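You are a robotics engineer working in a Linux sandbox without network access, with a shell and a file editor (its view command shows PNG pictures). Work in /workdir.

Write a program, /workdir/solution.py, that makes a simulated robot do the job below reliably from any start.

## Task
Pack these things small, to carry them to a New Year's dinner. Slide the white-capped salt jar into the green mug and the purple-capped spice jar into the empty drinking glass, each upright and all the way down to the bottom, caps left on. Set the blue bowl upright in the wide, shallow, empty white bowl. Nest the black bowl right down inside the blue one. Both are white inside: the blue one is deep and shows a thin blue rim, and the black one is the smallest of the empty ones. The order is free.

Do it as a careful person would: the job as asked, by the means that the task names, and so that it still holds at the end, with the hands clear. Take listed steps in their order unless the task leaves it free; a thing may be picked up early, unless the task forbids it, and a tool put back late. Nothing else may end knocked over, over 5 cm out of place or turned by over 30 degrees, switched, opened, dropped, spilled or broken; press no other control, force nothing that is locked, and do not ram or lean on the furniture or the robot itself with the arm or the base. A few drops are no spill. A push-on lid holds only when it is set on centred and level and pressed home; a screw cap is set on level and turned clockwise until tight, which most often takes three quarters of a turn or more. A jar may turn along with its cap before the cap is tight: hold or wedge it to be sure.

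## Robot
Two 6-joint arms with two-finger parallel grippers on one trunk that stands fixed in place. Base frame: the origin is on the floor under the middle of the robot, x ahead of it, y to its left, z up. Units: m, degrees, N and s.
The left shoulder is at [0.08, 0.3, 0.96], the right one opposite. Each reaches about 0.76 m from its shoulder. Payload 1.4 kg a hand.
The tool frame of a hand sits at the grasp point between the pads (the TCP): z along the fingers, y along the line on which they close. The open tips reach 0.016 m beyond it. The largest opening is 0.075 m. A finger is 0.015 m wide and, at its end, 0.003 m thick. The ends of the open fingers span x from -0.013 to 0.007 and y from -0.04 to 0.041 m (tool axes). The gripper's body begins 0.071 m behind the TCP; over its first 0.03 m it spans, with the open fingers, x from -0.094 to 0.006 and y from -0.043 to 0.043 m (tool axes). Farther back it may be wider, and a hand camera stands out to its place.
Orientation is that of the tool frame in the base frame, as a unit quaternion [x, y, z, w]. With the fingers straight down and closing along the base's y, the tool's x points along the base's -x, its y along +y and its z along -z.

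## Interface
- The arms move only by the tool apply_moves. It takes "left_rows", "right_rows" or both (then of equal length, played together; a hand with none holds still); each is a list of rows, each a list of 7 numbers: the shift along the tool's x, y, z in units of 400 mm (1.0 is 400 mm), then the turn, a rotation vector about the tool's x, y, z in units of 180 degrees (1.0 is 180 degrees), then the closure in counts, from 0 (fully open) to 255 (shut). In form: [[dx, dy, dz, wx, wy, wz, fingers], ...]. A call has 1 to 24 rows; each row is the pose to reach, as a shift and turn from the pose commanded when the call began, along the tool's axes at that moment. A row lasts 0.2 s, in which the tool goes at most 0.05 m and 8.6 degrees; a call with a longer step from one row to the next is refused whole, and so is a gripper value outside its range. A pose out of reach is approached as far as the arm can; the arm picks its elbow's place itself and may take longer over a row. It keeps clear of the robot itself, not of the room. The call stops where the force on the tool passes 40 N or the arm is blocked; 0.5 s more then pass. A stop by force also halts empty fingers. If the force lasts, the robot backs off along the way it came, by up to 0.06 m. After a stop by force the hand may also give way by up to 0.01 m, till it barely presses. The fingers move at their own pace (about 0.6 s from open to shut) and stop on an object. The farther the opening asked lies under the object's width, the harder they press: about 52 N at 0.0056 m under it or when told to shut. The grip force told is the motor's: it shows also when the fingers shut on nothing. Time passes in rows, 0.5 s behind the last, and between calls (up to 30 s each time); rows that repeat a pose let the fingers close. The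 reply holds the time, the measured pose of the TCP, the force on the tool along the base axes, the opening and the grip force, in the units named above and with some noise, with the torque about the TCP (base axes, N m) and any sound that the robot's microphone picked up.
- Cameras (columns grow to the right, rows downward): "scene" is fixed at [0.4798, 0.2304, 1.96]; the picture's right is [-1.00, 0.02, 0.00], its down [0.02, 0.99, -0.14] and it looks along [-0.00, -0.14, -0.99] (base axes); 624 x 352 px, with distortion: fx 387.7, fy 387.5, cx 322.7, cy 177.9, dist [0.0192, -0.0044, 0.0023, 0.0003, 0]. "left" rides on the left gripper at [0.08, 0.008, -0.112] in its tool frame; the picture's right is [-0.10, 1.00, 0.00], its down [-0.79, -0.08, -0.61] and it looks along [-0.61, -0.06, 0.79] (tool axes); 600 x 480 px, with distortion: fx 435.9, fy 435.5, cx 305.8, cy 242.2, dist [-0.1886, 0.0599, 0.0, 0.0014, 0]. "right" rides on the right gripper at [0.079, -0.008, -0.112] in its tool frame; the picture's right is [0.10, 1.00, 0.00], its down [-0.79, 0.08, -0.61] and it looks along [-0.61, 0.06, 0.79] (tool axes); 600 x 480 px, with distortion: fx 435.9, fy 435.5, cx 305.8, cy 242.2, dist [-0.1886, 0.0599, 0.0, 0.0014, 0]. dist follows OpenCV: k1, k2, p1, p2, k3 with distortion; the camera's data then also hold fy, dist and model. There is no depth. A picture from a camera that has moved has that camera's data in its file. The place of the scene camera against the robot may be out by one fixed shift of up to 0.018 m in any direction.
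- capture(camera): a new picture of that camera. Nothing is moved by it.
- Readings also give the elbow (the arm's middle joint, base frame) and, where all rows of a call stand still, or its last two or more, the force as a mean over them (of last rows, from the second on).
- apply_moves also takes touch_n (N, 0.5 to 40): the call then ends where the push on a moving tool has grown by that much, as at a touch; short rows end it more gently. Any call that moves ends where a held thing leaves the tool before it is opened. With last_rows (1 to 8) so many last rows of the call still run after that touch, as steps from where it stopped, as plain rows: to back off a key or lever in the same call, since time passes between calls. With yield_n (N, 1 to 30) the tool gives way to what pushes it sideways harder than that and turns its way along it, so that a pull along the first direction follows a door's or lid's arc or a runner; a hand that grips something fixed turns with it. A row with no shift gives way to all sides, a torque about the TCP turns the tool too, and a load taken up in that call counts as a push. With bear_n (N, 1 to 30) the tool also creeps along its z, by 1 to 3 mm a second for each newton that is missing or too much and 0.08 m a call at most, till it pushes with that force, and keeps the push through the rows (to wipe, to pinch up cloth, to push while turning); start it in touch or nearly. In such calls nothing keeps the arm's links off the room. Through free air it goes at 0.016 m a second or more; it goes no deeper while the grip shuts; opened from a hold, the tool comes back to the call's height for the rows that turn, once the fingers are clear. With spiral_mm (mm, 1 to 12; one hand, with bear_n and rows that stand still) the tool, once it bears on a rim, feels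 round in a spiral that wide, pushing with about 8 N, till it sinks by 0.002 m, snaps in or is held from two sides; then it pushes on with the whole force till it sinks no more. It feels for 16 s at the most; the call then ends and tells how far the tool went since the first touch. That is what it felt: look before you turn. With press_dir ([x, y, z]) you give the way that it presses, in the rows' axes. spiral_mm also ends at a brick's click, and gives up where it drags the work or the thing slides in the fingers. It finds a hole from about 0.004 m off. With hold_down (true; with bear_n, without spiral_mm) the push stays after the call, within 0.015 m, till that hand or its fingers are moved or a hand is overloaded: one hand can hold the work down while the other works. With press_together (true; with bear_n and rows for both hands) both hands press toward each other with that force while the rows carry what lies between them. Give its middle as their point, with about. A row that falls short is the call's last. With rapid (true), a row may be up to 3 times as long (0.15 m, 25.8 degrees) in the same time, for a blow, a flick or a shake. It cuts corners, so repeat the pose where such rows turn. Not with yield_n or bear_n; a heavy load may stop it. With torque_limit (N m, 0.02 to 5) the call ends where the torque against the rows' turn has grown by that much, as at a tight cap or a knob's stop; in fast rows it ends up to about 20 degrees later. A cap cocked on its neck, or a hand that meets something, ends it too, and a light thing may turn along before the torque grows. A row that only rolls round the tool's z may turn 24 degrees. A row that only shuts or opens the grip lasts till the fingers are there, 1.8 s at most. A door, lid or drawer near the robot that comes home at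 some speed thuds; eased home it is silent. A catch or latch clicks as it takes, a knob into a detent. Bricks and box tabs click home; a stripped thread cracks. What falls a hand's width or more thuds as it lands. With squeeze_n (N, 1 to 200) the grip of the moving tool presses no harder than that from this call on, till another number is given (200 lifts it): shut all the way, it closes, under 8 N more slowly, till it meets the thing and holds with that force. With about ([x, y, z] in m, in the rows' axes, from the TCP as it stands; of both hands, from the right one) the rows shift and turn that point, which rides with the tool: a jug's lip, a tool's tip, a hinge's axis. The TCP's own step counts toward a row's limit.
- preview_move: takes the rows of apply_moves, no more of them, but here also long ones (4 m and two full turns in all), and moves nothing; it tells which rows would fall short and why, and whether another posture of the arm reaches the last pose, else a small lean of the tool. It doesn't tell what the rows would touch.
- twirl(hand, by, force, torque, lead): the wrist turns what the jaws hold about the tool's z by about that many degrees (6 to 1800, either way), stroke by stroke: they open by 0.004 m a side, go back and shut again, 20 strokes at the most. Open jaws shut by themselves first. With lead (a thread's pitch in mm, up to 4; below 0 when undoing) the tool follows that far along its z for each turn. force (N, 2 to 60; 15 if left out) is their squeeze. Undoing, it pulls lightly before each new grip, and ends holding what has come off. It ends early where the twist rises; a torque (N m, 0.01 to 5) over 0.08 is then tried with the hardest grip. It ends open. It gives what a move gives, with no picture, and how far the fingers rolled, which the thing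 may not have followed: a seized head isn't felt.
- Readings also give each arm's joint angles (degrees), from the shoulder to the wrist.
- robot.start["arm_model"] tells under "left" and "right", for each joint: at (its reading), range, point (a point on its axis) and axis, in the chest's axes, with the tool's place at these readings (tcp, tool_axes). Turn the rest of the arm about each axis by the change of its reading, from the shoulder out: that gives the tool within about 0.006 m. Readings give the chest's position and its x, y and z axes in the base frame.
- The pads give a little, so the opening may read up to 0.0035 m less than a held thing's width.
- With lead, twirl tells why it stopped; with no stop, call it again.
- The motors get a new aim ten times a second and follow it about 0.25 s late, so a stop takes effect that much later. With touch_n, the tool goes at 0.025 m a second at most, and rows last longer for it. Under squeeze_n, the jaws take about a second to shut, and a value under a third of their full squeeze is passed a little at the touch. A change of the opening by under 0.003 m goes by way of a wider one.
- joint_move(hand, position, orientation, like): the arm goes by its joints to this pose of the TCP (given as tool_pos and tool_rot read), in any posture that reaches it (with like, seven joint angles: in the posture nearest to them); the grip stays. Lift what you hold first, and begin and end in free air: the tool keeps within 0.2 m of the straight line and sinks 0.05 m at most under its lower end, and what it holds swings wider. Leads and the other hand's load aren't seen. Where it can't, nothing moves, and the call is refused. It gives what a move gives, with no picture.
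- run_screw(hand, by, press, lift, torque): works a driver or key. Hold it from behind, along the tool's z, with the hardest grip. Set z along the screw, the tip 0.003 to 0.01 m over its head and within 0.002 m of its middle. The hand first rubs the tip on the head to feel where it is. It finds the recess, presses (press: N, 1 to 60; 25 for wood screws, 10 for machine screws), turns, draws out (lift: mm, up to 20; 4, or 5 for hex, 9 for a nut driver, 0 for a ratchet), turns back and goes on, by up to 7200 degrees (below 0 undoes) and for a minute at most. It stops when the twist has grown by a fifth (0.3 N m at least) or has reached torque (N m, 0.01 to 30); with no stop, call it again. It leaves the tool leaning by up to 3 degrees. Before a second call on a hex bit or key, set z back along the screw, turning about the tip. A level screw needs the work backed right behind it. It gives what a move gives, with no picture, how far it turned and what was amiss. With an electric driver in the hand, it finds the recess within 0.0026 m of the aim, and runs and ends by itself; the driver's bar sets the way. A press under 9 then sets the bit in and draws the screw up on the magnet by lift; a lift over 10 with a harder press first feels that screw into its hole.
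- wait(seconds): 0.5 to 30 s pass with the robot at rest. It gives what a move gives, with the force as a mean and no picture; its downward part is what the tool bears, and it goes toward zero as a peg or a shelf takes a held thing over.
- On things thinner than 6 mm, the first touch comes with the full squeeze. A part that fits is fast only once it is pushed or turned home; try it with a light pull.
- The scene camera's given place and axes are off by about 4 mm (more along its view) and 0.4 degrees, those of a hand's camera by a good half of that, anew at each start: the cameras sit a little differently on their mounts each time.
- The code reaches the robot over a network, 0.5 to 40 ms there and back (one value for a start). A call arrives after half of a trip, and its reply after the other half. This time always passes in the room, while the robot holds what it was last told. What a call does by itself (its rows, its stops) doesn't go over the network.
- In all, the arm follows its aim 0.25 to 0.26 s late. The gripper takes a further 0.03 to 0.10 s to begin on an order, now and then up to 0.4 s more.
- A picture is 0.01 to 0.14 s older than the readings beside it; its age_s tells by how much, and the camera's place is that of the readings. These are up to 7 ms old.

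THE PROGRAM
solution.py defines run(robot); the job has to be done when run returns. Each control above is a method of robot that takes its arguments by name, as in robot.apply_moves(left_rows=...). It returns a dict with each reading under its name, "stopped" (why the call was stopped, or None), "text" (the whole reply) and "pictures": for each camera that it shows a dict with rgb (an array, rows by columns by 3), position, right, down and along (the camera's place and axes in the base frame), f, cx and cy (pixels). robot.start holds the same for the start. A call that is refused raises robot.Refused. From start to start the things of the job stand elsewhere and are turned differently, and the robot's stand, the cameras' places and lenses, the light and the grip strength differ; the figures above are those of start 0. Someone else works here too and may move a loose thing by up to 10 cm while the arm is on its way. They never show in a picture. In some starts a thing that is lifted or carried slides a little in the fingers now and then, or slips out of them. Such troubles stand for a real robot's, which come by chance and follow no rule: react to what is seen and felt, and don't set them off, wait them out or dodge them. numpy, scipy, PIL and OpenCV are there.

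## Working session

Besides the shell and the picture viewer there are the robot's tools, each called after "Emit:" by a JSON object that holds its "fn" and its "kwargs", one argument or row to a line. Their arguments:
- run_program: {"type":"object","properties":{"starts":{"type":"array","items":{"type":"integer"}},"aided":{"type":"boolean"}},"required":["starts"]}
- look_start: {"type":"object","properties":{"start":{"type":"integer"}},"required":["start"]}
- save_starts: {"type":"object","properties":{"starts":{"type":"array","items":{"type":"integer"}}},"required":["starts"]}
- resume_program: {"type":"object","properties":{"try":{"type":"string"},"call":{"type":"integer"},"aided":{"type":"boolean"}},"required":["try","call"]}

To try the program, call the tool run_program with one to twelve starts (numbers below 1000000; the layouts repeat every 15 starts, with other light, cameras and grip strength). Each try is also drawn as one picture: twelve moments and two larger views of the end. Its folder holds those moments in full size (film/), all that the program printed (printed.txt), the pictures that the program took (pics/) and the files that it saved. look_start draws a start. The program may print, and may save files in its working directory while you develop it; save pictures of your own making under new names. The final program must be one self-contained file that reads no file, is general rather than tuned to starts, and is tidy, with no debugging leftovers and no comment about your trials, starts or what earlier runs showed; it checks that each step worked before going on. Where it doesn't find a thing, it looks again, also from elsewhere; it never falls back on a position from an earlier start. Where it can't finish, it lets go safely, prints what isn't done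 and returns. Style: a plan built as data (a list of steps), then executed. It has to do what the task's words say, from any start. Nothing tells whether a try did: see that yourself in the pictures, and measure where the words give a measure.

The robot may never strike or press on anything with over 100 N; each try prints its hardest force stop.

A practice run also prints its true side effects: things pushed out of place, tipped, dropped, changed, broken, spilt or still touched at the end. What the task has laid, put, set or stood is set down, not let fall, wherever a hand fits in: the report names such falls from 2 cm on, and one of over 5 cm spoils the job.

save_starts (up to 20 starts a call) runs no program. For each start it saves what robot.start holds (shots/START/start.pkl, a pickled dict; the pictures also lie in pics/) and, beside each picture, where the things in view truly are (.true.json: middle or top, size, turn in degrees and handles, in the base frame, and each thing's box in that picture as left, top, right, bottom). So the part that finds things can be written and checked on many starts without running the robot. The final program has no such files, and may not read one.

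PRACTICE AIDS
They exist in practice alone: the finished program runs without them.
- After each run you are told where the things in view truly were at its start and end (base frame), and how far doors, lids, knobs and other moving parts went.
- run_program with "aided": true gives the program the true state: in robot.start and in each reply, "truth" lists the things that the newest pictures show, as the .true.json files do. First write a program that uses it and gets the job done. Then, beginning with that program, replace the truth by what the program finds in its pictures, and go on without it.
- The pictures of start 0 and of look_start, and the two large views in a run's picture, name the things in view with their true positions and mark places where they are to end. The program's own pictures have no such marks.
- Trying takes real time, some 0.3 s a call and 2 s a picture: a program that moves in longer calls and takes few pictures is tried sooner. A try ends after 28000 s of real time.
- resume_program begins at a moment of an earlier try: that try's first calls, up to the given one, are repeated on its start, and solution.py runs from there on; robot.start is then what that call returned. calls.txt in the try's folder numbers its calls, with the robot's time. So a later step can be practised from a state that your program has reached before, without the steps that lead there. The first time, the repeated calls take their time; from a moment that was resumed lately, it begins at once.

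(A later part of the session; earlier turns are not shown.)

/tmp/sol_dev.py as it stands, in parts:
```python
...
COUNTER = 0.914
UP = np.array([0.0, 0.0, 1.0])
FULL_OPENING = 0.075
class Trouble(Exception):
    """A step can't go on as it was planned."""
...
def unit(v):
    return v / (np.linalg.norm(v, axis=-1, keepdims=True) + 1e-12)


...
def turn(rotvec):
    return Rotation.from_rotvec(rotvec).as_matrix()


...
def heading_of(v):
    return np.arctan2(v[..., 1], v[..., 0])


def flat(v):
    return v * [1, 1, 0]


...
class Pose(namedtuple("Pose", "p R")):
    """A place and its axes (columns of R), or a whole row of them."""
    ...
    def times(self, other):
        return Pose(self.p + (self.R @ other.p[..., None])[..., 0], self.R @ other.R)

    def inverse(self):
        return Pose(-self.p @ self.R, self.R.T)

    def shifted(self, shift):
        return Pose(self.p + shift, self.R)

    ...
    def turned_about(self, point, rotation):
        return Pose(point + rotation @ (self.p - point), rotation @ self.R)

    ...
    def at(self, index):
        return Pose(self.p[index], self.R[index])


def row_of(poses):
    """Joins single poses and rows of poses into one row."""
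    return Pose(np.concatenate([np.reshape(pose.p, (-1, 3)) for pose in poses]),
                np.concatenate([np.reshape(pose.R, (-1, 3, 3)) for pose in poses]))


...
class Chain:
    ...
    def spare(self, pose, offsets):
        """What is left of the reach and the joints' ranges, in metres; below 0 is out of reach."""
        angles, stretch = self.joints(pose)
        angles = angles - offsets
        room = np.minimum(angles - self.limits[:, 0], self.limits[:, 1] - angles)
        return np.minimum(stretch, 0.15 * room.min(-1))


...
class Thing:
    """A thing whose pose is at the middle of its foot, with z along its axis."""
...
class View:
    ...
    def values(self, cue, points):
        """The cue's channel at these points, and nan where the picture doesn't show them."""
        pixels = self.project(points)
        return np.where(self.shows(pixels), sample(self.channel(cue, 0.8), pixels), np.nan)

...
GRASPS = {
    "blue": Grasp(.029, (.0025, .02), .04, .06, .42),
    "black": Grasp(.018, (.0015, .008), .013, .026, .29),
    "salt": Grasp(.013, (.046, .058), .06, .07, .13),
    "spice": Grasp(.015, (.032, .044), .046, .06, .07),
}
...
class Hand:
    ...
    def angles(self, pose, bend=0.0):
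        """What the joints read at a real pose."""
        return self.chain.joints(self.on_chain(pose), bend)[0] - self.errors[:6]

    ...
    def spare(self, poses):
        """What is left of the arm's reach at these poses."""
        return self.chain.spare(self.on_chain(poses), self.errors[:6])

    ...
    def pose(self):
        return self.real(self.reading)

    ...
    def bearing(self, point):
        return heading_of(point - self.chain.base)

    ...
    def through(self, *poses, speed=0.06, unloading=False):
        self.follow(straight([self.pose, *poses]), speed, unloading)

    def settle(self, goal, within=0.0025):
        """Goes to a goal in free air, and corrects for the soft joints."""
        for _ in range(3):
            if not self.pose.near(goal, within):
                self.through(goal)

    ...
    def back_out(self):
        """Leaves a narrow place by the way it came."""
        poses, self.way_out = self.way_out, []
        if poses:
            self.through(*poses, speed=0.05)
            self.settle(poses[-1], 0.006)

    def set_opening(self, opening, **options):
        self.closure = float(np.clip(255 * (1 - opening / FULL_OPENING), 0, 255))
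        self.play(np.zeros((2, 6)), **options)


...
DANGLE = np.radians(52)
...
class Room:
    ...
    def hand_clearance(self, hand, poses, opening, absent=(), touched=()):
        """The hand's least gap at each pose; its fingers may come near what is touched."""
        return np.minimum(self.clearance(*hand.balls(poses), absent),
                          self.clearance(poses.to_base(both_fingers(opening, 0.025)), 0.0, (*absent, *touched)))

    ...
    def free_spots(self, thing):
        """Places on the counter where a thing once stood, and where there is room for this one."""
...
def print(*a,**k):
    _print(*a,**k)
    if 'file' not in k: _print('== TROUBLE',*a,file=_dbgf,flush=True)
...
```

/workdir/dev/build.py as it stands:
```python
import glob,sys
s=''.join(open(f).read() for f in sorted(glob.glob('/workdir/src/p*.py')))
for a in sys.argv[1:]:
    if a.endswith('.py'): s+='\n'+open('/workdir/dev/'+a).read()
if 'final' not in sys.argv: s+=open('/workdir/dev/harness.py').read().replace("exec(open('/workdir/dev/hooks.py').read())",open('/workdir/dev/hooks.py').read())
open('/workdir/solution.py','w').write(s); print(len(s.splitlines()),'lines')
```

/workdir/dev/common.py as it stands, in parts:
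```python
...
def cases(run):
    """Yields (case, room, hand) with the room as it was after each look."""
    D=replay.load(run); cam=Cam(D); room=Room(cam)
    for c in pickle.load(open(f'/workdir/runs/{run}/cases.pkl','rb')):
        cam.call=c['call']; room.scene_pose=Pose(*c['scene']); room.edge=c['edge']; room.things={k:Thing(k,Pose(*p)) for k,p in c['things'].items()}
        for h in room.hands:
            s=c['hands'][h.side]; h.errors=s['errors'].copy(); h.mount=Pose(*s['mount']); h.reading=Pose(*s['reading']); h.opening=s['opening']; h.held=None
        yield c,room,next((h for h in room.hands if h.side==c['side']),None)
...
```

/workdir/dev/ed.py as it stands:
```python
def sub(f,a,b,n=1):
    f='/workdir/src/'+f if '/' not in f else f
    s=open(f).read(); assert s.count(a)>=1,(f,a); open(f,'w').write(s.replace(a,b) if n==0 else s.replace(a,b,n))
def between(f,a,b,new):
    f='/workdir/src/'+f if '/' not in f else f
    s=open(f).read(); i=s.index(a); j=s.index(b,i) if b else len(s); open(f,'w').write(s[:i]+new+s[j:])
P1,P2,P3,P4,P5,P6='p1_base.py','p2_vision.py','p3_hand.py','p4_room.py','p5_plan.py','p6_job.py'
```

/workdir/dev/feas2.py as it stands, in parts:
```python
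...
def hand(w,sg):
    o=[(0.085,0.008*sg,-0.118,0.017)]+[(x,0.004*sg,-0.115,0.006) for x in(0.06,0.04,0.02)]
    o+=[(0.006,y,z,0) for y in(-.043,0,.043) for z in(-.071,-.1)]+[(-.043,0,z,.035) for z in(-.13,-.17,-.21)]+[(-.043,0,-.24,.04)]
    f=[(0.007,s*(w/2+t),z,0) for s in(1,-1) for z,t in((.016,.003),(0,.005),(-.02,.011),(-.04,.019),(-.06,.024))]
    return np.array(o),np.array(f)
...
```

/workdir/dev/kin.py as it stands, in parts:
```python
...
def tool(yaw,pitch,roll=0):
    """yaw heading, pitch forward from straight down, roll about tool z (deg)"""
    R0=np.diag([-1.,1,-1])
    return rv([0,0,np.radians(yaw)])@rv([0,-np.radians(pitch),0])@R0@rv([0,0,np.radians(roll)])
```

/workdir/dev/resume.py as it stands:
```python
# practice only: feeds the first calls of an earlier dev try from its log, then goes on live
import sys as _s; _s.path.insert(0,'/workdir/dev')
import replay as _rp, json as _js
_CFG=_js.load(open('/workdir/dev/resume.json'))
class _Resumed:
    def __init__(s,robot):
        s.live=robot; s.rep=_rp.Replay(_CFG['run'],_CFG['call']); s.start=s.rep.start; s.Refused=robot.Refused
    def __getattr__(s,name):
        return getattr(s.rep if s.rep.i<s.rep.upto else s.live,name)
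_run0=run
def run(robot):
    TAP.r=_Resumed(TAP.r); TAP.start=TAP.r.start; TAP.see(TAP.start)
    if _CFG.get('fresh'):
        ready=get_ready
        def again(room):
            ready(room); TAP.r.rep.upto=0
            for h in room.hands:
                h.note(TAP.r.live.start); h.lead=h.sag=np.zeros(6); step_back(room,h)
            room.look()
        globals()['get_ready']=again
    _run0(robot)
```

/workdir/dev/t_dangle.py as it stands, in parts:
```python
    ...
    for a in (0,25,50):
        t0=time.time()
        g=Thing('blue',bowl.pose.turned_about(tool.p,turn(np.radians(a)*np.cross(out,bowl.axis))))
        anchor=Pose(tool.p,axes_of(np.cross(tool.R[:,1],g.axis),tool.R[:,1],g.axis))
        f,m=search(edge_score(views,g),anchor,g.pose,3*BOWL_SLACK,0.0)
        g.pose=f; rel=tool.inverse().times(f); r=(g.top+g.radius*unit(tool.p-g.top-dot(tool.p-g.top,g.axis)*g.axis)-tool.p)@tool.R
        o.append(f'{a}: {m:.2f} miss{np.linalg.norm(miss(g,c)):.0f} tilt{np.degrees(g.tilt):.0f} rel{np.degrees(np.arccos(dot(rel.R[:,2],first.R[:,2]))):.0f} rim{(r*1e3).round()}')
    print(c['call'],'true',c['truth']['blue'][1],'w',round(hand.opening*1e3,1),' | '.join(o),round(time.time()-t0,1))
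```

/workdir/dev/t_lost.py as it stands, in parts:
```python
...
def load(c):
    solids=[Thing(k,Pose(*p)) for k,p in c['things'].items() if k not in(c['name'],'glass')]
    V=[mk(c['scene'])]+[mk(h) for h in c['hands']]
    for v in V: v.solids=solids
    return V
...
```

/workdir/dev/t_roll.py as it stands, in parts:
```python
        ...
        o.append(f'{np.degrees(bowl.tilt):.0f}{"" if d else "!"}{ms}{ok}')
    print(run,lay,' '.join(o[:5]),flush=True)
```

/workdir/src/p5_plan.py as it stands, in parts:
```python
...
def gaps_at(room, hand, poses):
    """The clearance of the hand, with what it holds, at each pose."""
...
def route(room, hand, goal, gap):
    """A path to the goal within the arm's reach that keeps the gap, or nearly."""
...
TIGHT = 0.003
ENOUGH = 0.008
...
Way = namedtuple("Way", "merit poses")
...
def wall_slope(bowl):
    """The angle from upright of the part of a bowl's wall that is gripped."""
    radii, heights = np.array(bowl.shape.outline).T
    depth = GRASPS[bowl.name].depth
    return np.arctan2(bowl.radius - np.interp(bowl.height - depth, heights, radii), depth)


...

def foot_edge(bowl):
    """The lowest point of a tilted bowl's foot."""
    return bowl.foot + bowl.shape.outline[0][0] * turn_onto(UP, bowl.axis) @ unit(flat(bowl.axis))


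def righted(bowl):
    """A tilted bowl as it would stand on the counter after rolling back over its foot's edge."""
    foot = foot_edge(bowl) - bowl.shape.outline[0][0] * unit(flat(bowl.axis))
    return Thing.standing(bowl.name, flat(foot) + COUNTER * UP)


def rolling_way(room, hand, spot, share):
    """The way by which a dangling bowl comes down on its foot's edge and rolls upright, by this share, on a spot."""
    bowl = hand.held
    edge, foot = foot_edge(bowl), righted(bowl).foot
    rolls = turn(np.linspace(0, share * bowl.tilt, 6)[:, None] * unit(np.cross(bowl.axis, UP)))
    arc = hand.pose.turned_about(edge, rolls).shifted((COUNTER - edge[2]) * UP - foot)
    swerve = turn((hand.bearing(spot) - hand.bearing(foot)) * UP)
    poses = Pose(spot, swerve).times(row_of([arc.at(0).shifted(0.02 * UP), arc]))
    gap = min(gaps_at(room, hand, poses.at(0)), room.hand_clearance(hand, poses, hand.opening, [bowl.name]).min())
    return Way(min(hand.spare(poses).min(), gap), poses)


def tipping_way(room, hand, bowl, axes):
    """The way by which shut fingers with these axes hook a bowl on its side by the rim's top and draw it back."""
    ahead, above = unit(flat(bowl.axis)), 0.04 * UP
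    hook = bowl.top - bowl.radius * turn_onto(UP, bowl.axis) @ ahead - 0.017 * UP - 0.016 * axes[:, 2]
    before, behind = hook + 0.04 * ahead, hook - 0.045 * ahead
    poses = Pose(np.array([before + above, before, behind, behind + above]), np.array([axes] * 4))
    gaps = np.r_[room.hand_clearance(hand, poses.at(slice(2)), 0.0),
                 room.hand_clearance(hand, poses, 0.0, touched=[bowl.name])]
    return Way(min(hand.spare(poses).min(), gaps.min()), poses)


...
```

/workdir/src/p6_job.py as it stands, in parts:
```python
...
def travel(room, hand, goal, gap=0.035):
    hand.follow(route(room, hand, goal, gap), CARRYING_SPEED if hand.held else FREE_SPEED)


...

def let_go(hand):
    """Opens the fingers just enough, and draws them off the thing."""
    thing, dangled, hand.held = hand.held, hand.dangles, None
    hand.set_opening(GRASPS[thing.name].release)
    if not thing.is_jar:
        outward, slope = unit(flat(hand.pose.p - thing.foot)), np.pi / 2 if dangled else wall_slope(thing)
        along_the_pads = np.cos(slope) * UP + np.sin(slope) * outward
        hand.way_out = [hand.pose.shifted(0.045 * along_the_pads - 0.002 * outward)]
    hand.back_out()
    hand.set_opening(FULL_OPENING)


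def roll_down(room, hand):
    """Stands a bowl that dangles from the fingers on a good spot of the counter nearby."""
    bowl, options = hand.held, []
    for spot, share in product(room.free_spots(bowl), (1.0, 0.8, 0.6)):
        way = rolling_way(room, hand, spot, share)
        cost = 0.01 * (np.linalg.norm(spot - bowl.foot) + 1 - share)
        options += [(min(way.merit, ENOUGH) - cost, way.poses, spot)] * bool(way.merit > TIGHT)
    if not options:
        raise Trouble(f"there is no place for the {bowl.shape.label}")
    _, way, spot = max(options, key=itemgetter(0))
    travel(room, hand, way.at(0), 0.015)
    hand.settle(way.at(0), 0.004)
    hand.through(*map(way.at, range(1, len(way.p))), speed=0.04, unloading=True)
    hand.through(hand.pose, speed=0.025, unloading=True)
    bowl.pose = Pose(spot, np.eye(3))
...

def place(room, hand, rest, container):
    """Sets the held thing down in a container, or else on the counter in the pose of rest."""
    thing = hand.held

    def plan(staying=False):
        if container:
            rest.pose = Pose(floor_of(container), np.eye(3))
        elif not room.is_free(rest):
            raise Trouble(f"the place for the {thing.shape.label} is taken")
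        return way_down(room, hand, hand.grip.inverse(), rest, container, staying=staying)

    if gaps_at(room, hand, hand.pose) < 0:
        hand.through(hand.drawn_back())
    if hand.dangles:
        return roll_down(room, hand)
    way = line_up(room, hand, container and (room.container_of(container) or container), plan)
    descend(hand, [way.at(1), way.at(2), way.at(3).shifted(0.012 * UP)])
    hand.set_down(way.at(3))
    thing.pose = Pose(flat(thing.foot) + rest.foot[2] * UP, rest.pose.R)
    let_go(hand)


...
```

```bash
cd /workdir; python3 - <<'E'
import pickle
for r in ('039_start198','041_start198'):
  C=pickle.load(open(f'runs/{r}/cases.pkl','rb'))
  for c in C:
    t=c['truth'].get('white'); b=c['truth'].get('blue')
    if 95<c['call']<150: print(r,c['call'],t and t[0].round(3).tolist(),b and (b[0].round(3).tolist(),b[1]))
E
awk '/MOVE blue/{f=1} f' runs/041_start198/debug.txt | cut -c1-220 | sed -n 22,48p
```

```text
039_start198 99 [0.506, 0.062, 0.936] ([0.473, -0.288, 0.956], 0)
039_start198 105 [0.506, 0.062, 0.936] ([0.473, -0.288, 0.956], 0)
039_start198 108 [0.506, 0.062, 0.936] ([0.473, -0.288, 0.956], 0)
039_start198 113 [0.506, 0.062, 0.936] ([0.473, -0.288, 0.956], 0)
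039_start198 116 [0.506, 0.062, 0.936] ([0.473, -0.288, 0.956], 0)
039_start198 122 [0.506, 0.062, 0.936] ([0.464, -0.289, 0.986], 10)
039_start198 125 [0.497, 0.095, 0.936] ([0.514, -0.115, 0.972], 48)
039_start198 128 [0.491, 0.117, 0.936] ([0.524, -0.091, 0.974], 46)
039_start198 131 [0.471, 0.147, 0.936] ([0.535, -0.054, 0.973], 44)
039_start198 134 [0.471, 0.147, 0.936] ([0.501, -0.167, 0.968], 33)
039_start198 140 [0.471, 0.147, 0.936] ([0.462, -0.308, 0.978], 27)
039_start198 143 [0.471, 0.147, 0.936] ([0.459, -0.32, 0.988], 36)
039_start198 147 [0.471, 0.147, 0.936] ([0.448, -0.302, 0.973], 52)
041_start198 99 [0.506, 0.062, 0.936] ([0.473, -0.288, 0.956], 0)
041_start198 105 [0.506, 0.062, 0.936] ([0.473, -0.288, 0.956], 0)
041_start198 108 [0.506, 0.062, 0.936] ([0.473, -0.288, 0.956], 0)
041_start198 113 [0.506, 0.062, 0.936] ([0.473, -0.288, 0.956], 0)
041_start198 116 [0.506, 0.062, 0.936] ([0.473, -0.288, 0.956], 0)
041_start198 122 [0.506, 0.062, 0.936] ([0.464, -0.289, 0.986], 10)
041_start198 125 [0.493, 0.101, 0.936] ([0.52, -0.1, 0.979], 42)
041_start198 139 [0.493, 0.101, 0.936] ([0.497, -0.235, 0.956], 0)
041_start198 144 [0.493, 0.101, 0.936] ([0.497, -0.235, 0.956], 0)
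  #117 r n2 t170 d[0. 0. 0.] p[ 390.5 -284.1  986.8] F[-2.2, -0.9, 0.6] w10.8 g49.9 {'squeeze_n': 50}  
  #118 r n7 t172 d[ -2.14  19.9  -36.97] p[ 373.1 -284.1 1007.5] F[-1.8, -0.4, -4.7] w10.8 g49.3   
       miss [13.7  0.3 21.3] [-0.2 -5.6  0.6] sag [ 0.1 -0.4 -1.1 -2.1  0.1  0. ]
  #119 r n5 t174 d[ -1.63  22.06 -13.28] p[ 375.  -284.8 1012. ] F[0.8, -0.2, -6.1] w10.8 g49.3   
       miss [11.8  1.  16.8] [ 0.1 -5.   0.3] sag [ 0.1 -1.7 -1.7 -5.2  0.9  0. ]
  #120 r n4 t175 d[  0.43  19.28 -10.12] p[ 384.8 -285.2 1026.2] F[-0.7, 0.1, -8.2] w10.8 g48.8   
       miss [2.1 1.5 2.6] [ 0.4 -1.1  0.4] sag [ 0.1 -2.  -1.7 -6.1  1.5  0. ]
    settled [2.1 1.5 2.6] [ 0.4 -1.1  0.4] sag [ 0.1 -2.  -1.7 -6.1  1.5  0. ]
LOOK   hand [0. 0. 0.] grip [  2.4 -14.5   1.8] [8.2 3.2 1.9] score 0.71 white[-1.3  6.5  1.2] blue[0.2 3.7 2.9]tilt10.0/10
       whi84/86 blu69/77 bla51/71 sal39/39 spi27/27 mug27/44 gla28/48 pep30/30 || blu70/78
== place 
    route foot z [33. 37. 42. 46. 47. 55. 71. 71. 71. 75.] tilt [10.  7.  4.  0.  0.  0.  0.  0.  0.  0.]
  #123 r n12 t179 d[193.77  79.9   20.23] p[ 462.6  -98.8 1067.6] F[3.5, -2.0, -0.7] w14.6 g45.7   
LOOK {'white'}  hand [ 1.  -1.7  1.4] grip [-16.  -91.   -0.6] [45.8  2.4 -4.9] score 0.54 white[-1.9  6.8  0.6] blue[ 0.8  5.2 -0.6]tilt42.6/42
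       whi72/77 blu58/94 bla50/71 sal39/39 spi27/27 mug28/44 gla28/48 pep30/30 || blu21/22 mug176/190
== TROUBLE the blue bowl has swung down in the fingers
== place 
== roll_down 
    route foot z [33. 37. 62. 81. 97. 97. 97. 91. 53.] tilt [43. 43. 43. 43. 43. 43. 43. 43. 43.]
  #126 r n11 t208 d[-112.88  -27.49  -38.9 ] p[ 473.1 -203.4 1066.4] F[6.2, 1.5, -1.7] w14.6 g49.7   
  #127 r n4 t210 d[-13.21  10.49  -4.55] p[ 480.3 -212.1 1075.4] F[4.5, 0.7, -1.6] w14.6 g49.6   
       miss [ 1.3 -1.1  1.8] [-0.2 -0.1 -0.8] sag [ 0.3 -2.8 -0.6 -6.9  0.3  0.1]
    settled [ 1.3 -1.1  1.8] [-0.2 -0.1 -0.8] sag [ 0.3 -2.8 -0.6 -6.9  0.3  0.1]
  #128 r n14 t213 d[  7.21 -83.87  -2.86] p[ 439.8 -226.3 1042.6] F[1.8, -0.1, 1.0] w14.6 g49.8   
  #129 r n14 t216 d[  6.36 -90.22 -15.71] p[ 397.3 -239.1  993.9] F[0.2, -1.1, 4.1] w14.6 g49.2   
       miss [ 1.3 -0.3 -6.5] [-0.7  1.3  0.6] sag [-0.3  0.7  0.3  0.4  0.5 -0.5]
  #130 r n4 t218 d[-0.4   6.71  0.01] p[ 396.8 -237.9  994.5] F[3.6, -1.6, -1.4] w14.6 g49.9   
```

```bash
cd /workdir; cat dev/common.py; python3 - <<'E'
import sys; sys.path.insert(0,'dev')
from common import *
import replay
L=pickle.load(open('runs/041_start198/log.pkl','rb'))
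for i in (124,126,128,129,130,131):
    n,kw,r=L['log'][i-1]
    if 'right_joint angles' in r: print(i,n,r['right_joint angles'],r['right_tool_pos'],Rotation.from_quat(r['right_tool_rot']).as_matrix().round(2).T.tolist())
print(L['start']['arm_model']['right']['range'])
E
```

```text
import sys,pickle,json,time,glob
sys.path.insert(0,'/workdir/dev')
from vis0 import truth_rims,dots,grid
exec(''.join(open(f).read() for f in sorted(glob.glob('/workdir/src/p*.py'))))
np.set_printoptions(linewidth=220,suppress=True,precision=2)
class Stub:
    def __init__(s,start): s.start=start
def shot(s):
    S=pickle.load(open(f'/workdir/shots/{s}/start.pkl','rb')); S['truth']=json.load(open(f'/workdir/shots/{s}/pics/000_scene.true.json'))['things']; return S
def draw(view,things,sc=1):
    im=view.rgb.copy(); im[view.free==0]=im[view.free==0]*0.6+[60,0,0]; im=cv2.resize(im.clip(0,255).astype(np.uint8),None,fx=sc,fy=sc,interpolation=cv2.INTER_CUBIC)
    for t in things:
        for e in t.samples(view):
            px,n=view.edge_pixels(e); o,f=view.edge_offsets(e.cue,px,n,3); f&=np.abs(o)<1.3; sh=view.shows(px)
            [cv2.circle(im,tuple(((p+.5)*sc-.5).round().astype(int).tolist()),2 if sc==1 else 1,(0,255,0) if ok else (255,0,0),-1) for p,ok in zip(px[sh],f[sh])]
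    return im[...,::-1]
import replay
class Cam:
    def __init__(s,D): s.D=D; s.start=D['start']; s.call=0
    def capture(s,camera):
        for c in (s.call,s.call-1):
            if camera in s.D['log'][c-1][2].get('pictures',{}): return {'pictures':{camera:replay.pic(s.D,c)[1]}}
def cases(run):
    """Yields (case, room, hand) with the room as it was after each look."""
    D=replay.load(run); cam=Cam(D); room=Room(cam)
    for c in pickle.load(open(f'/workdir/runs/{run}/cases.pkl','rb')):
        cam.call=c['call']; room.scene_pose=Pose(*c['scene']); room.edge=c['edge']; room.things={k:Thing(k,Pose(*p)) for k,p in c['things'].items()}
        for h in room.hands:
            s=c['hands'][h.side]; h.errors=s['errors'].copy(); h.mount=Pose(*s['mount']); h.reading=Pose(*s['reading']); h.opening=s['opening']; h.held=None
        yield c,room,next((h for h in room.hands if h.side==c['side']),None)
MID=dict(blue=.0425,white=.0225,black=.034,glass=.046,salt=.04,spice=.043,mug=.0475)
def miss(t,c): return (t.foot+MID[t.name]*t.axis-c['truth'][t.name][0])*1e3
126 apply_moves [5.6, 1.4, 0.0, 95.5, 43.2, 85.6, 76.4] [0.4731, -0.2034, 1.0664] [[-0.32, 0.94, -0.09], [0.71, 0.31, 0.64], [0.63, 0.14, -0.77]]
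128 apply_moves [1.1, -19.2, 0.0, 134.2, 3.2, 81.9, 78.9] [0.4398, -0.2263, 1.0426] [[-0.23, 0.97, -0.1], [0.44, 0.2, 0.88], [0.87, 0.16, -0.47]]
129 apply_moves [-4.5, -10.9, 0.0, 171.1, -67.1, 74.4, 86.1] [0.3973, -0.2391, 0.9939] [[-0.2, 0.98, -0.05], [0.04, 0.06, 1.0], [0.98, 0.19, -0.05]]
130 apply_moves [-3.9, -11.8, 0.0, 171.1, -65.9, 75.1, 86.1] [0.3968, -0.2379, 0.9945] [[-0.19, 0.98, -0.05], [0.05, 0.06, 1.0], [0.98, 0.19, -0.06]]
131 apply_moves [-4.1, -11.8, 0.0, 171.1, -64.7, 74.8, 86.1] [0.396, -0.2383, 0.9903] [[-0.2, 0.98, -0.05], [0.07, 0.06, 1.0], [0.98, 0.19, -0.08]]
[[-148.0, 173.0], [-88.0, 118.0], [0.0, 0.0], [2.0, 175.0], [-88.0, 88.0], [2.0, 178.0], [-118.0, 118.0]]
```

```bash
cd /workdir; cat dev/ed.py; python3 - <<'E'
exec(open('dev/ed.py').read())
between(P5,'def rolling_way','def tipping_way','''def rolling_way(room, hand, spot, swerve, share):
    """The way by which a dangling bowl comes down on its foot's edge and rolls upright, by this share, on a spot.

    Its last pose has the fingers drawn off the bowl.
    """
    bowl = hand.held
    edge, foot = foot_edge(bowl), righted(bowl).foot
    rolls = turn(np.linspace(0, share * bowl.tilt, 6)[:, None] * unit(np.cross(bowl.axis, UP)))
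    arc = hand.pose.turned_about(edge, rolls).shifted((COUNTER - edge[2]) * UP - foot)
    heading = turn((hand.bearing(spot) + swerve - heading_of(hand.pose.R[:, 2])) * UP)
    poses = Pose(spot, heading).times(row_of([arc.at(0).shifted(0.02 * UP), arc, backed_off(arc.at(-1))]))
    gap = min(gaps_at(room, hand, poses.at(0)), room.hand_clearance(hand, poses, hand.opening, [bowl.name]).min())
    return Way(min(hand.spare(poses).min(), gap), poses)


''')
sub(P5,'def foot_edge(bowl):','''def backed_off(tool):
    return tool.shifted(-0.025 * tool.R[:, 2])


def foot_edge(bowl):''')
between(P6,'def let_go','def place(','''def let_go(hand):
    """Opens the fingers just enough, and draws them off the thing."""
    thing, dangled, hand.held = hand.held, hand.dangles, None
    hand.set_opening(GRASPS[thing.name].release)
    if dangled:
        hand.way_out = [backed_off(hand.pose)]
    elif not thing.is_jar:
        outward, slope = unit(flat(hand.pose.p - thing.foot)), wall_slope(thing)
        along_the_wall = np.cos(slope) * UP + np.sin(slope) * outward
        hand.way_out = [hand.pose.shifted(0.045 * along_the_wall - 0.002 * outward)]
    hand.back_out()
    hand.set_opening(FULL_OPENING)


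def roll_down(room, hand):
    """Stands a bowl that dangles from the fingers on a good spot of the counter nearby."""
    way, spot = best_roll(room, hand)
    travel(room, hand, way.at(0), 0.015)
    hand.settle(way.at(0), 0.004)
    hand.through(*map(way.at, range(1, len(way.p) - 1)), speed=0.04, unloading=True)
    hand.through(hand.pose, speed=0.025, unloading=True)
    hand.held.pose = Pose(spot, np.eye(3))
    let_go(hand)


''')
sub(P5,'def tipping_way','''def best_roll(room, hand):
    """The poses of a rolling way that the hand can get to, and its spot."""
    bowl, options = hand.held, []
    for spot, swerve, share in product(room.free_spots(bowl), np.radians([0, 25, -25, 50, -50]), (1.0, 0.8, 0.6)):
        way = rolling_way(room, hand, spot, swerve, share)
        cost = np.linalg.norm(spot - bowl.foot) + 0.1 * abs(swerve) + 1 - share
        options += [(min(way.merit, ENOUGH) - 0.01 * cost, way.poses, spot)] * bool(way.merit > TIGHT)
    for _, poses, spot in sorted(options, key=itemgetter(0), reverse=True)[:8]:
        with suppress(Trouble):
            route(room, hand, poses.at(0), 0.015)
            return poses, spot
    raise Trouble(f"there is no place for the {bowl.shape.label}")


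def tipping_way''')
s=open('dev/t_roll.py').read()
a=s.index("        ms=[]"); b=s.index("    print(run")
s=s[:a]+'''        t0=time.time()
        try:
            w,sp=best_roll(room,hand); T=w.at(-2).times(hand.grip); ok=f'ok d{np.linalg.norm(flat(sp-bowl.foot))*100:.0f} t{np.degrees(np.arccos(T.R[2,2].clip(-1,1))):.0f}'
        except Trouble: ok=f'NONE({len(room.free_spots(bowl))})'
        o.append(f'{np.degrees(bowl.tilt):.0f}{"" if d else "!"}:{ok} {time.time()-t0:.0f}s |')
        if len(o)>=3: break
'''+s[b:]
open('dev/t_roll.py','w').write(s)
E
cd dev; time python3 t_roll.py
```

```text
def sub(f,a,b,n=1):
    f='/workdir/src/'+f if '/' not in f else f
    s=open(f).read(); assert s.count(a)>=1,(f,a); open(f,'w').write(s.replace(a,b) if n==0 else s.replace(a,b,n))
def between(f,a,b,new):
    f='/workdir/src/'+f if '/' not in f else f
    s=open(f).read(); i=s.index(a); j=s.index(b,i) if b else len(s); open(f,'w').write(s[:i]+new+s[j:])
P1,P2,P3,P4,P5,P6='p1_base.py','p2_vision.py','p3_hand.py','p4_room.py','p5_plan.py','p6_job.py'
021_start102 12 61:ok d8 t0 1s | 53:ok d11 t0 1s | 53:ok d22 t0 1s |
021_start103 13 61:ok d11 t0 1s | 53:ok d13 t0 1s | 52:ok d24 t0 1s |
021_start104 14 56:ok d9 t0 1s | 53:ok d6 t0 0s | 52:ok d16 t0 0s |
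021_start105 0 62:ok d4 t0 1s | 53:ok d9 t0 1s | 53:ok d20 t0 1s |
021_start106 1 57:NONE(6) 1s | 52:NONE(6) 0s | 53:NONE(6) 0s |
021_start107 2 62:ok d5 t0 1s | 53:ok d10 t0 1s | 53:ok d20 t0 1s |
021_start108 3 61:ok d11 t0 1s | 53:ok d15 t0 1s | 52:ok d26 t0 1s |
021_start109 4 
021_start110 5 56:NONE(8) 1s | 51:NONE(8) 1s | 56:NONE(8) 1s |
021_start111 6 59:ok d10 t0 1s | 52:ok d14 t0 1s | 53:ok d24 t0 1s |
022_start112 7 60:NONE(8) 1s | 51:ok d18 t0 1s | 52:ok d28 t0 1s |
022_start113 8 60:ok d10 t0 1s | 53:ok d13 t0 0s | 54:ok d23 t0 0s |
022_start114 9 61:ok d4 t0 1s | 54:ok d19 t0 1s | 53:ok d30 t0 1s |
022_start115 10 58:ok d6 t0 1s | 55:ok d14 t0 1s | 53:ok d24 t0 1s |
022_start116 11 55:NONE(7) 1s | 51:ok d17 t0 1s | 53:ok d28 t0 1s |
032_start155 5 57:ok d6 t0 1s | 52:ok d7 t0 1s | 56:ok d17 t0 1s |
032_start156 6 57:ok d4 t0 1s | 52:ok d22 t0 1s | 52:ok d31 t0 1s |
032_start16 1 56:ok d6 t0 0s | 52:ok d6 t0 0s | 52:ok d20 t0 1s |
034_start172 7 56:NONE(8) 1s | 51:ok d12 t0 1s | 53:ok d23 t0 1s |
034_start176 11 55:ok d6 t0 1s | 53:ok d13 t0 1s | 52:ok d15 t0 1s |
039_start198 3 62:ok d11 t0 1s | 54:ok d16 t11 1s | 58:ok d18 t12 1s |
real	0m39.849s
user	0m39.752s
sys	0m0.245s
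```

```bash
cd /workdir/dev; cat > t_roll2.py <<'E'
from common import *
for run in sys.argv[1:]:
    first=None; n=0
    for c,room,hand in cases(run):
        if first is None: first=[copy(t) for t in room.things.values() if t.name!='pepper']
        room.first_places=first; room.unseen=set(); room.handle=c.get('handle') and Thing('handle',Pose(*c['handle']))
        if not hand or c['hands'][hand.side]['held']!='blue': continue
        bowl=room.things['blue']; tool=hand.pose; hinge=unit(np.cross(tool.p-bowl.top,bowl.axis))
        out=unit(np.cross(bowl.axis,hinge)); rim=bowl.top+bowl.radius*out
        bowl.pose=bowl.pose.turned_about(rim,turn(DANGLE*hinge)).shifted(tool.p+0.008*tool.R[:,2]-rim)
        hand.held=bowl; hand.grip=tool.inverse().times(bowl.pose)
        if gaps_at(room,hand,hand.pose)<0:
            hand.reading=hand.reading.shifted(0.035*UP); bowl.pose=hand.pose.times(hand.grip)
        print(run,hand.side,'tool',hand.pose.p,np.degrees(hand.angles(hand.pose)).round(),'gap',gaps_at(room,hand,hand.pose).round(3))
        for sh in (1,.8,.6,.4):
            best=max(((rolling_way(room,hand,s,sw,sh),s,sw) for s in room.free_spots(bowl) for sw in np.radians([0,25,-25,50,-50])),key=lambda o:o[0].merit)
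            w=best[0]; print('  ',sh,round(w.merit*1e3),best[1],np.degrees(best[2]),'spare',(hand.spare(w.poses)*1e3).round(),'gap',(room.hand_clearance(hand,w.poses,hand.opening,['blue'])*1e3).round(),np.degrees(hand.angles(w.poses.at(-2))).round())
        n+=1
        if n>=2: break
E
python3 t_roll2.py 021_start106 021_start110 034_start172
```

```text
021_start106 left tool [ 0.44 -0.01  1.06] [-45.  25.  47.  78.  -0.  90.] gap -0.017
   1 -40 [ 0.46 -0.07  0.91] -25.0 spare [-40. -28.  13.  17.  26.  43.  66.  64.] gap [50. 50. 50. 50. 50. 39.  8.  7.] [-26.  13. 130. -49. -46.  92.]
   0.8 -40 [ 0.46 -0.07  0.91] -25.0 spare [-40. -28.  12.  14.  20.  29.  43.  40.] gap [50. 50. 50. 50. 50. 50. 39. 43.] [-29.   4. 118. -13. -41. 102.]
   0.6 -40 [ 0.46 -0.07  0.91] -25.0 spare [-40. -28.  12.  13.  15.  20.  26.  22.] gap [50. 50. 50. 50. 50. 50. 50. 50.] [-33.   5. 100.  16. -35. 109.]
   0.4 -40 [ 0.46 -0.07  0.91] -25.0 spare [-40. -28.  -1.  12.  13.  14.  17.  14.] gap [50. 50. 50. 50. 50. 50. 50. 50.] [-37.  14.  77.  41. -28. 112.]
021_start106 left tool [0.44 0.1  1.1 ] [-33.   8.  66.  72.   2.  89.] gap -0.013
   1 -6 [ 0.46 -0.07  0.91] -25.0 spare [-6.  6. 10. 16. 27. 46. 66. 65.] gap [50. 50. 50. 50. 50. 33.  3.  1.] [-24.  14. 128. -49. -49.  91.]
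   0.8 -6 [ 0.46 -0.07  0.91] -25.0 spare [-6.  6.  9. 13. 20. 30. 46. 43.] gap [50. 50. 50. 50. 50. 50. 33. 38.] [-27.   6. 118. -15. -44. 101.]
   0.6 -6 [ 0.46 -0.07  0.91] -25.0 spare [-6.  6.  9. 11. 14. 20. 27. 23.] gap [50. 50. 50. 50. 50. 50. 50. 50.] [-31.   5. 102.  12. -38. 108.]
   0.4 -6 [ 0.46 -0.07  0.91] -25.0 spare [-6.  6.  9.  9. 11. 13. 16. 12.] gap [50. 50. 50. 50. 50. 50. 50. 50.] [-35.  11.  84.  35. -31. 113.]
021_start110 left tool [ 0.44 -0.07  1.06] [-50.  34.  34.  78.   2.  85.] gap -0.017
   1 -32 [ 0.46 -0.09  0.91] -25.0 spare [-32. -20.  22.  26.  34.  50.  64.  63.] gap [50. 50. 50. 50. 50. 49. 22. 24.] [-28.  12. 129. -50. -44.  90.]
   0.8 -32 [ 0.46 -0.09  0.91] -25.0 spare [-32. -20.  22.  24.  28.  37.  50.  47.] gap [50. 50. 50. 50. 50. 50. 49. 50.] [-31.   4. 117. -15. -39.  99.]
   0.6 -32 [ 0.46 -0.09  0.91] -25.0 spare [-32. -20.  20.  22.  25.  28.  34.  31.] gap [50. 50. 50. 50. 50. 50. 50. 50.] [-35.   5. 100.  13. -33. 105.]
   0.4 -32 [ 0.46 -0.09  0.91] -25.0 spare [-32. -20.   7.  22.  22.  24.  26.  23.] gap [50. 50. 50. 50. 50. 50. 50. 50.] [-39.  13.  78.  38. -26. 109.]
021_start110 left tool [0.47 0.09 1.1 ] [-34.  12.  59.  71.   3.  86.] gap -0.007
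   1 -1 [ 0.46 -0.09  0.91] -25.0 spare [-1. 11. 21. 26. 35. 51. 64. 64.] gap [50. 50. 50. 50. 50. 45. 22. 23.] [-28.  12. 129. -50. -44.  90.]
   0.8 -1 [ 0.46 -0.09  0.91] -25.0 spare [-1. 11. 20. 23. 29. 38. 51. 48.] gap [50. 50. 50. 50. 50. 50. 45. 49.] [-30.   4. 118. -18. -40.  99.]
   0.6 -1 [ 0.46 -0.09  0.91] -25.0 spare [-1. 11. 20. 21. 24. 29. 35. 31.] gap [50. 50. 50. 50. 50. 50. 50. 50.] [-34.   4. 103.   9. -34. 105.]
   0.4 -1 [ 0.46 -0.09  0.91] -25.0 spare [-1. 11. 20. 20. 21. 23. 26. 22.] gap [50. 50. 50. 50. 50. 50. 50. 50.] [-38.  10.  84.  31. -27. 109.]
034_start172 left tool [ 0.37 -0.12  1.06] [-59.  30.  40.  70.   6.  47.] gap -0.015
   1 -1 [ 0.4  -0.09  0.91] 0.0 spare [ -1.  12.  75. 138. 142. 109.  48.  46.] gap [50. 50. 50. 50. 50. 50. 50. 50.] [-74.  14. 130. -56.  39.  83.]
   0.8 -1 [ 0.4  -0.09  0.91] 0.0 spare [ -1.  12.  62. 113. 151. 140. 109. 100.] gap [50. 50. 50. 50. 50. 50. 50. 50.] [-71.   3. 120. -21.  34.  72.]
   0.6 -1 [ 0.4  -0.09  0.91] 0.0 spare [ -1.  12.  50.  87. 126. 151. 142. 137.] gap [50. 50. 50. 50. 50. 50. 50. 50.] [-66.   2. 104.   6.  26.  64.]
   0.4 -1 [ 0.4  -0.09  0.91] 0.0 spare [ -1.  12.  37.  62.  87. 113. 138. 143.] gap [50. 50. 50. 50. 50. 50. 50. 50.] [-60.   7.  85.  29.  17.  59.]
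034_start172 left tool [0.4  0.04 1.09] [-45.   5.  68.  62.   9.  49.] gap -0.004
   1 20 [ 0.4  -0.09  0.91] 0.0 spare [ 31.  45. 104. 156. 135.  98.  45.  43.] gap [50. 50. 50. 50. 50. 50. 50. 50.] [-72.  12. 133. -57.  34.  83.]
   0.8 20 [ 0.4  -0.09  0.91] -25.0 spare [ 31.  44.  99. 154. 143. 105.  72.  62.] gap [50. 50. 50. 50. 50. 50. 50. 50.] [-48.  -9. 134. -27. -15.  84.]
   0.6 20 [ 0.4  -0.09  0.91] -25.0 spare [ 31.  44.  85. 126. 168. 143. 114. 108.] gap [50. 50. 50. 50. 50. 50. 50. 50.] [-48.  -9. 118.  -1. -16.  83.]
   0.4 20 [ 0.4  -0.09  0.91] -25.0 spare [ 31.  44.  71.  99. 126. 154. 164. 160.] gap [50. 50. 50. 50. 50. 50. 50. 50.] [-47.  -2.  99.  21. -17.  82.]
```

```bash
cd /workdir; python3 - <<'E'
exec(open('dev/ed.py').read())
sub(P5,'''def rolling_way(room, hand, spot, swerve, share):
    """The way by which a dangling bowl comes down on its foot's edge and rolls upright, by this share, on a spot.

    Its last pose has the fingers drawn off the bowl.
    """''','''def rolling_way(room, hand, spot, swerve, shares):
    """The way by which a dangling bowl comes down on its foot's edge and rolls upright on a spot.

    It rolls from one share of its tilt to another. The last pose has the fingers drawn off it.
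    """''')
sub(P5,'np.linspace(0, share * bowl.tilt, 6)[:, None] * unit','np.linspace(*shares, 6)[:, None] * bowl.tilt * unit')
sub(P5,'''    for spot, swerve, share in product(room.free_spots(bowl), np.radians([0, 25, -25, 50, -50]), (1.0, 0.8, 0.6)):
        way = rolling_way(room, hand, spot, swerve, share)
        cost = np.linalg.norm(spot - bowl.foot) + 0.1 * abs(swerve) + 1 - share
''','''    for spot, swerve, *shares in product(room.free_spots(bowl), np.radians([0, 25, -25]), (0, 0.3), (1, 0.8, 0.6)):
        way = rolling_way(room, hand, spot, swerve, shares)
        cost = np.linalg.norm(spot - bowl.foot) + 0.1 * abs(swerve) + shares[0] - shares[1]
''')
E
cd dev; time python3 t_roll.py
```

```text
021_start102 12 61:ok d8 t0 1s | 53:ok d11 t0 1s | 53:ok d22 t0 1s |
021_start103 13 61:ok d11 t0 1s | 53:ok d13 t0 1s | 52:ok d24 t0 1s |
021_start104 14 56:ok d9 t0 1s | 53:ok d6 t0 1s | 52:ok d16 t0 1s |
021_start105 0 62:ok d4 t0 1s | 53:ok d9 t0 1s | 53:ok d20 t0 1s |
021_start106 1 57:ok d8 t0 1s | 52:ok d18 t0 1s | 53:ok d29 t0 1s |
021_start107 2 62:ok d5 t0 1s | 53:ok d10 t0 1s | 53:ok d20 t0 1s |
021_start108 3 61:ok d11 t0 1s | 53:ok d15 t0 1s | 52:ok d26 t0 1s |
021_start109 4 
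021_start110 5 56:ok d4 t0 1s | 51:ok d18 t0 1s | 56:ok d29 t0 1s |
021_start111 6 59:ok d10 t0 1s | 52:ok d14 t0 1s | 53:ok d24 t0 1s |
022_start112 7 60:ok d5 t0 1s | 51:ok d18 t0 1s | 52:ok d28 t0 1s |
022_start113 8 60:ok d10 t0 1s | 53:ok d13 t0 1s | 54:ok d23 t0 1s |
022_start114 9 61:ok d4 t0 1s | 54:ok d19 t0 1s | 53:ok d30 t0 1s |
022_start115 10 58:ok d6 t0 1s | 55:ok d14 t0 1s | 53:ok d24 t0 1s |
022_start116 11 55:ok d2 t0 1s | 51:ok d17 t0 1s | 53:ok d28 t0 1s |
032_start155 5 57:ok d6 t0 1s | 52:ok d7 t0 1s | 56:ok d17 t0 1s |
032_start156 6 57:ok d4 t0 1s | 52:ok d22 t0 1s | 52:ok d31 t0 1s |
032_start16 1 56:ok d6 t0 1s | 52:ok d6 t0 1s | 52:ok d20 t0 1s |
034_start172 7 56:ok d5 t0 1s | 51:ok d12 t0 1s | 53:ok d23 t0 1s |
034_start176 11 55:ok d6 t0 1s | 53:ok d13 t0 1s | 52:ok d15 t0 1s |
039_start198 3 62:ok d11 t0 1s | 54:ok d16 t11 1s | 58:ok d18 t12 1s |
real	0m50.085s
user	0m49.917s
sys	0m0.235s
```

```bash
cd /workdir; grep -n -E "^calibrated|^MOVE" -B1 runs/039_start200/debug.txt | cut -c1-160 | head; sed -n 150,185p runs/038_start200/calls.txt | cut -c1-150; cat runs/038_start200/printed.txt; cat dev/harness.py | head -60
```

```text
38-  #46 r n2 t72 d[0. 0. 0.] p[ 221.3 -462.3 1162.6] F[1.1, 0.2, 2.3] w75.0 g0.1   
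39:calibrated white[-1.6  4.6  1.4] blue[1.  3.1 0.9] black[-3.7  4.1 -0. ] salt[ 2.1  3.9 -0.5] spice[-1.4  6.2 -0.2] mug[-0.1  6.1  0.5] glass[-3.5  5.7 -0.4]
--
52-  r [ 0.3   0.1  -0.63] [-0.16  0.14 -0.05] whi140/140 blu13/13 bla113/125 spi60/61 mug101/111 gla10/70
53:MOVE spice ('left', 'merit', 23, 'pitch', 72, 'glass', array([0.64, 0.43, 0.93]), array([0., 0., 1.]))
--
138-  #100 l n2 t150 d[0. 0. 0.] p[ 221.8  458.9 1171.7] F[0.7, 1.1, 2.3] w74.6 g0.0   
139:MOVE blue ('left', 'merit', 22, 'pitch', 31, 'white', array([0.53, 0.16, 0.92]), array([0., 0., 1.]))
--
227-  #154 l n2 t220 d[0. 0. 0.] p[ 221.4  460.4 1172.8] F[1.2, 0.2, -0.8] w75.0 g0.1   
150 206.0 s capture
151 206.0 s capture
152 207.7 s apply_moves
153 207.8 s capture
154 207.8 s capture
155 209.3 s apply_moves
156 211.1 s apply_moves
157 212.6 s apply_moves
158 213.9 s apply_moves
159 215.2 s apply_moves
160 215.2 s capture
161 215.3 s capture
162 217.9 s apply_moves
163 219.1 s apply_moves
164 221.0 s apply_moves
165 224.8 s apply_moves
166 226.9 s apply_moves
167 227.8 s apply_moves
168 228.8 s apply_moves
169 228.8 s capture
170 228.9 s capture
171 232.4 s apply_moves
172 233.4 s apply_moves
173 233.4 s capture
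174 233.4 s capture
175 238.3 s apply_moves
176 241.9 s apply_moves
177 242.9 s apply_moves
178 251.0 s apply_moves
179 251.0 s capture
180 251.1 s capture
181 252.8 s apply_moves
182 252.8 s capture
183 252.9 s capture
184 254.7 s apply_moves
185 255.8 s apply_moves
left arm: the spice jar has slipped out
left arm: the blue bowl has slipped out
Not done: the blue bowl isn't seen in the white bowl.
Not done: the black bowl isn't seen in the blue bowl.


# ======================= dev harness (not part of the final program) =======================
import pickle as _pk, time as _tm, traceback as _tb, sys as _sys
_dbgf = open('debug.txt', 'w')
np.set_printoptions(linewidth=220, suppress=True, precision=2)
def dbg(*a): print(*a, file=_dbgf, flush=True)
class _Tap:
    def __init__(s, robot):
        s.r = robot; s.start = robot.start; s.Refused = robot.Refused; s.log = []; s.truth = {}; s.states = []
        s.see(robot.start)
    def see(s, d):
        for t in d.get('truth') or []: s.truth[t['name']] = t
    def __getattr__(s, name):
        f = getattr(s.r, name)
        def call(**kw):
            d = f(**kw); s.log.append((name, kw, {**d, 'pictures': {k: {**p, 'rgb': None} for k, p in (d.get('pictures') or {}).items()}})); s.see(d)
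            if name == 'apply_moves':
                a = 'left' if 'left_rows' in kw else 'right'; r = kw[a + '_rows']
                dbg(f"  #{len(s.log)} {a[0]} n{len(r)} t{d['clock']:.0f} d{np.array(r[-1][:3])*400} p{np.array(d[a+'_tool_pos'])*1e3} F{d[a+'_contact_force']} w{d[a+'_grip_width']*1e3:.1f} g{d[a+'_gripper_force']}",
                    {k: v for k, v in kw.items() if 'rows' not in k and k != 'press_dir'} or '', d['stopped'] or '', d.get('heard') or '')
            elif name != 'capture': dbg(f'  #{len(s.log)}', name, kw)
            return d
        return call
exec(open('/workdir/dev/hooks.py').read())
_run = run
def run(robot):
    global TAP
    TAP = _Tap(robot); t = _tm.process_time()
    try: _run(TAP)
    except Exception: dbg(_tb.format_exc()); print('CRASH', _tb.format_exc()[-400:])
    finally:
        dbg('cpu', _tm.process_time() - t)
        if type(robot).__name__ not in ('Fake', 'Replay'): _pk.dump({'start': robot.start, 'log': TAP.log}, open('log.pkl', 'wb')); _pk.dump(TAP.states, open('cases.pkl', 'wb'))
```

```bash
cd /workdir; python3 dev/build.py resume.py; echo '{"run":"039_start200","call":60,"fresh":true}' > dev/resume.json
```

```text
2275 lines
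```

Emit:
{"fn": "resume_program", "kwargs": {
  "try": "runs/038_start200",
  "call": 177,
  "aided": true
}}

```text
start 200: the program ran to its end; ended at 544 s after 202 calls; force stops 0; side effects: none; picture: runs/042_start200/film.png
truly, at the start (base frame, m): coarse salt jar middle [0.665, -0.09, 0.954], turned -90.0 degrees; mug middle [0.745, 0.132, 0.961], turned 98.0 degrees; garlic powder jar middle [0.706, 0.238, 0.957], turned -74.0 degrees; tumbler middle [0.643, 0.428, 0.96], turned 0.0 degrees; noodle bowl middle [0.496, -0.132, 0.956], turned 122.0 degrees; pasta bowl middle [0.53, 0.16, 0.936], turned -90.0 degrees; cereal bowl middle [0.493, 0.378, 0.948], turned -6.0 degrees; top drawer middle [0.628, -0.149, 0.784], slid to 0.0 (shut 0.0, open 0.475); pan cupboard door middle [0.429, 0.341, 0.513], turned to 0.0 degrees (shut 0.0, open 108.0); garlic powder cap middle [0.706, 0.238, 0.995], turned -74.0 degrees; rear left burner knob middle [0.719, -0.393, 0.925], turned to 0.0 degrees (shut 0.0, open 150.0); coarse salt cap middle [0.665, -0.09, 0.989], turned -90.0 degrees; second drawer middle [0.628, -0.149, 0.639], slid to 0.0 (shut 0.0, open 0.475); black pepper jar middle [0.725, -0.165, 0.957], turned -70.0 degrees
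truly, at the end (base frame, m): mug middle [0.745, 0.132, 0.961], turned 97.0 degrees; garlic powder jar middle [0.648, 0.429, 0.969], turned -98.0 degrees; tumbler middle [0.643, 0.428, 0.96], turned 0.0 degrees; noodle bowl middle [0.533, 0.165, 0.963], turned 122.0 degrees; pasta bowl middle [0.53, 0.16, 0.936], turned -90.0 degrees; cereal bowl middle [0.534, 0.164, 0.972], turned -21.0 degrees; teaspoon middle [0.545, -0.541, 0.921], turned -90.0 degrees; rice glass middle [0.54, -0.65, 0.96], turned -90.0 degrees
truly, parts that move: top drawer slides from 0 (shut) to 475 (open) mm: 0 at the start, 0 to 0 on the way, 0 at the end; pan cupboard door turns from 0 (shut) to 108 (open) degrees: 0 at the start, 0 to 0 on the way, 0 at the end; rear left burner knob turns from 0 (shut) to 150 (open) degrees: 0 at the start, 0 to 0 on the way, 0 at the end; second drawer slides from 0 (shut) to 475 (open) mm: 0 at the start, 0 to 0 on the way, 0 at the end; pepper mill crank turns from 0 (shut) to 360 (open) degrees: 0 at the start, 0 to 0 on the way, 0 at the end; kitchen scale tare button slides from 0 (shut) to 2 (open) mm: -0 at the start, -0 to -0 on the way, -0 at the end; front left burner knob turns from 0 (shut) to 150 (open) degrees: 0 at the start, 0 to 0 on the way, 0 at the end; oven mode dial turns from 0 (shut) to 270 (open) degrees: 0 at the start, 0 to 0 on the way, 0 at the end
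```

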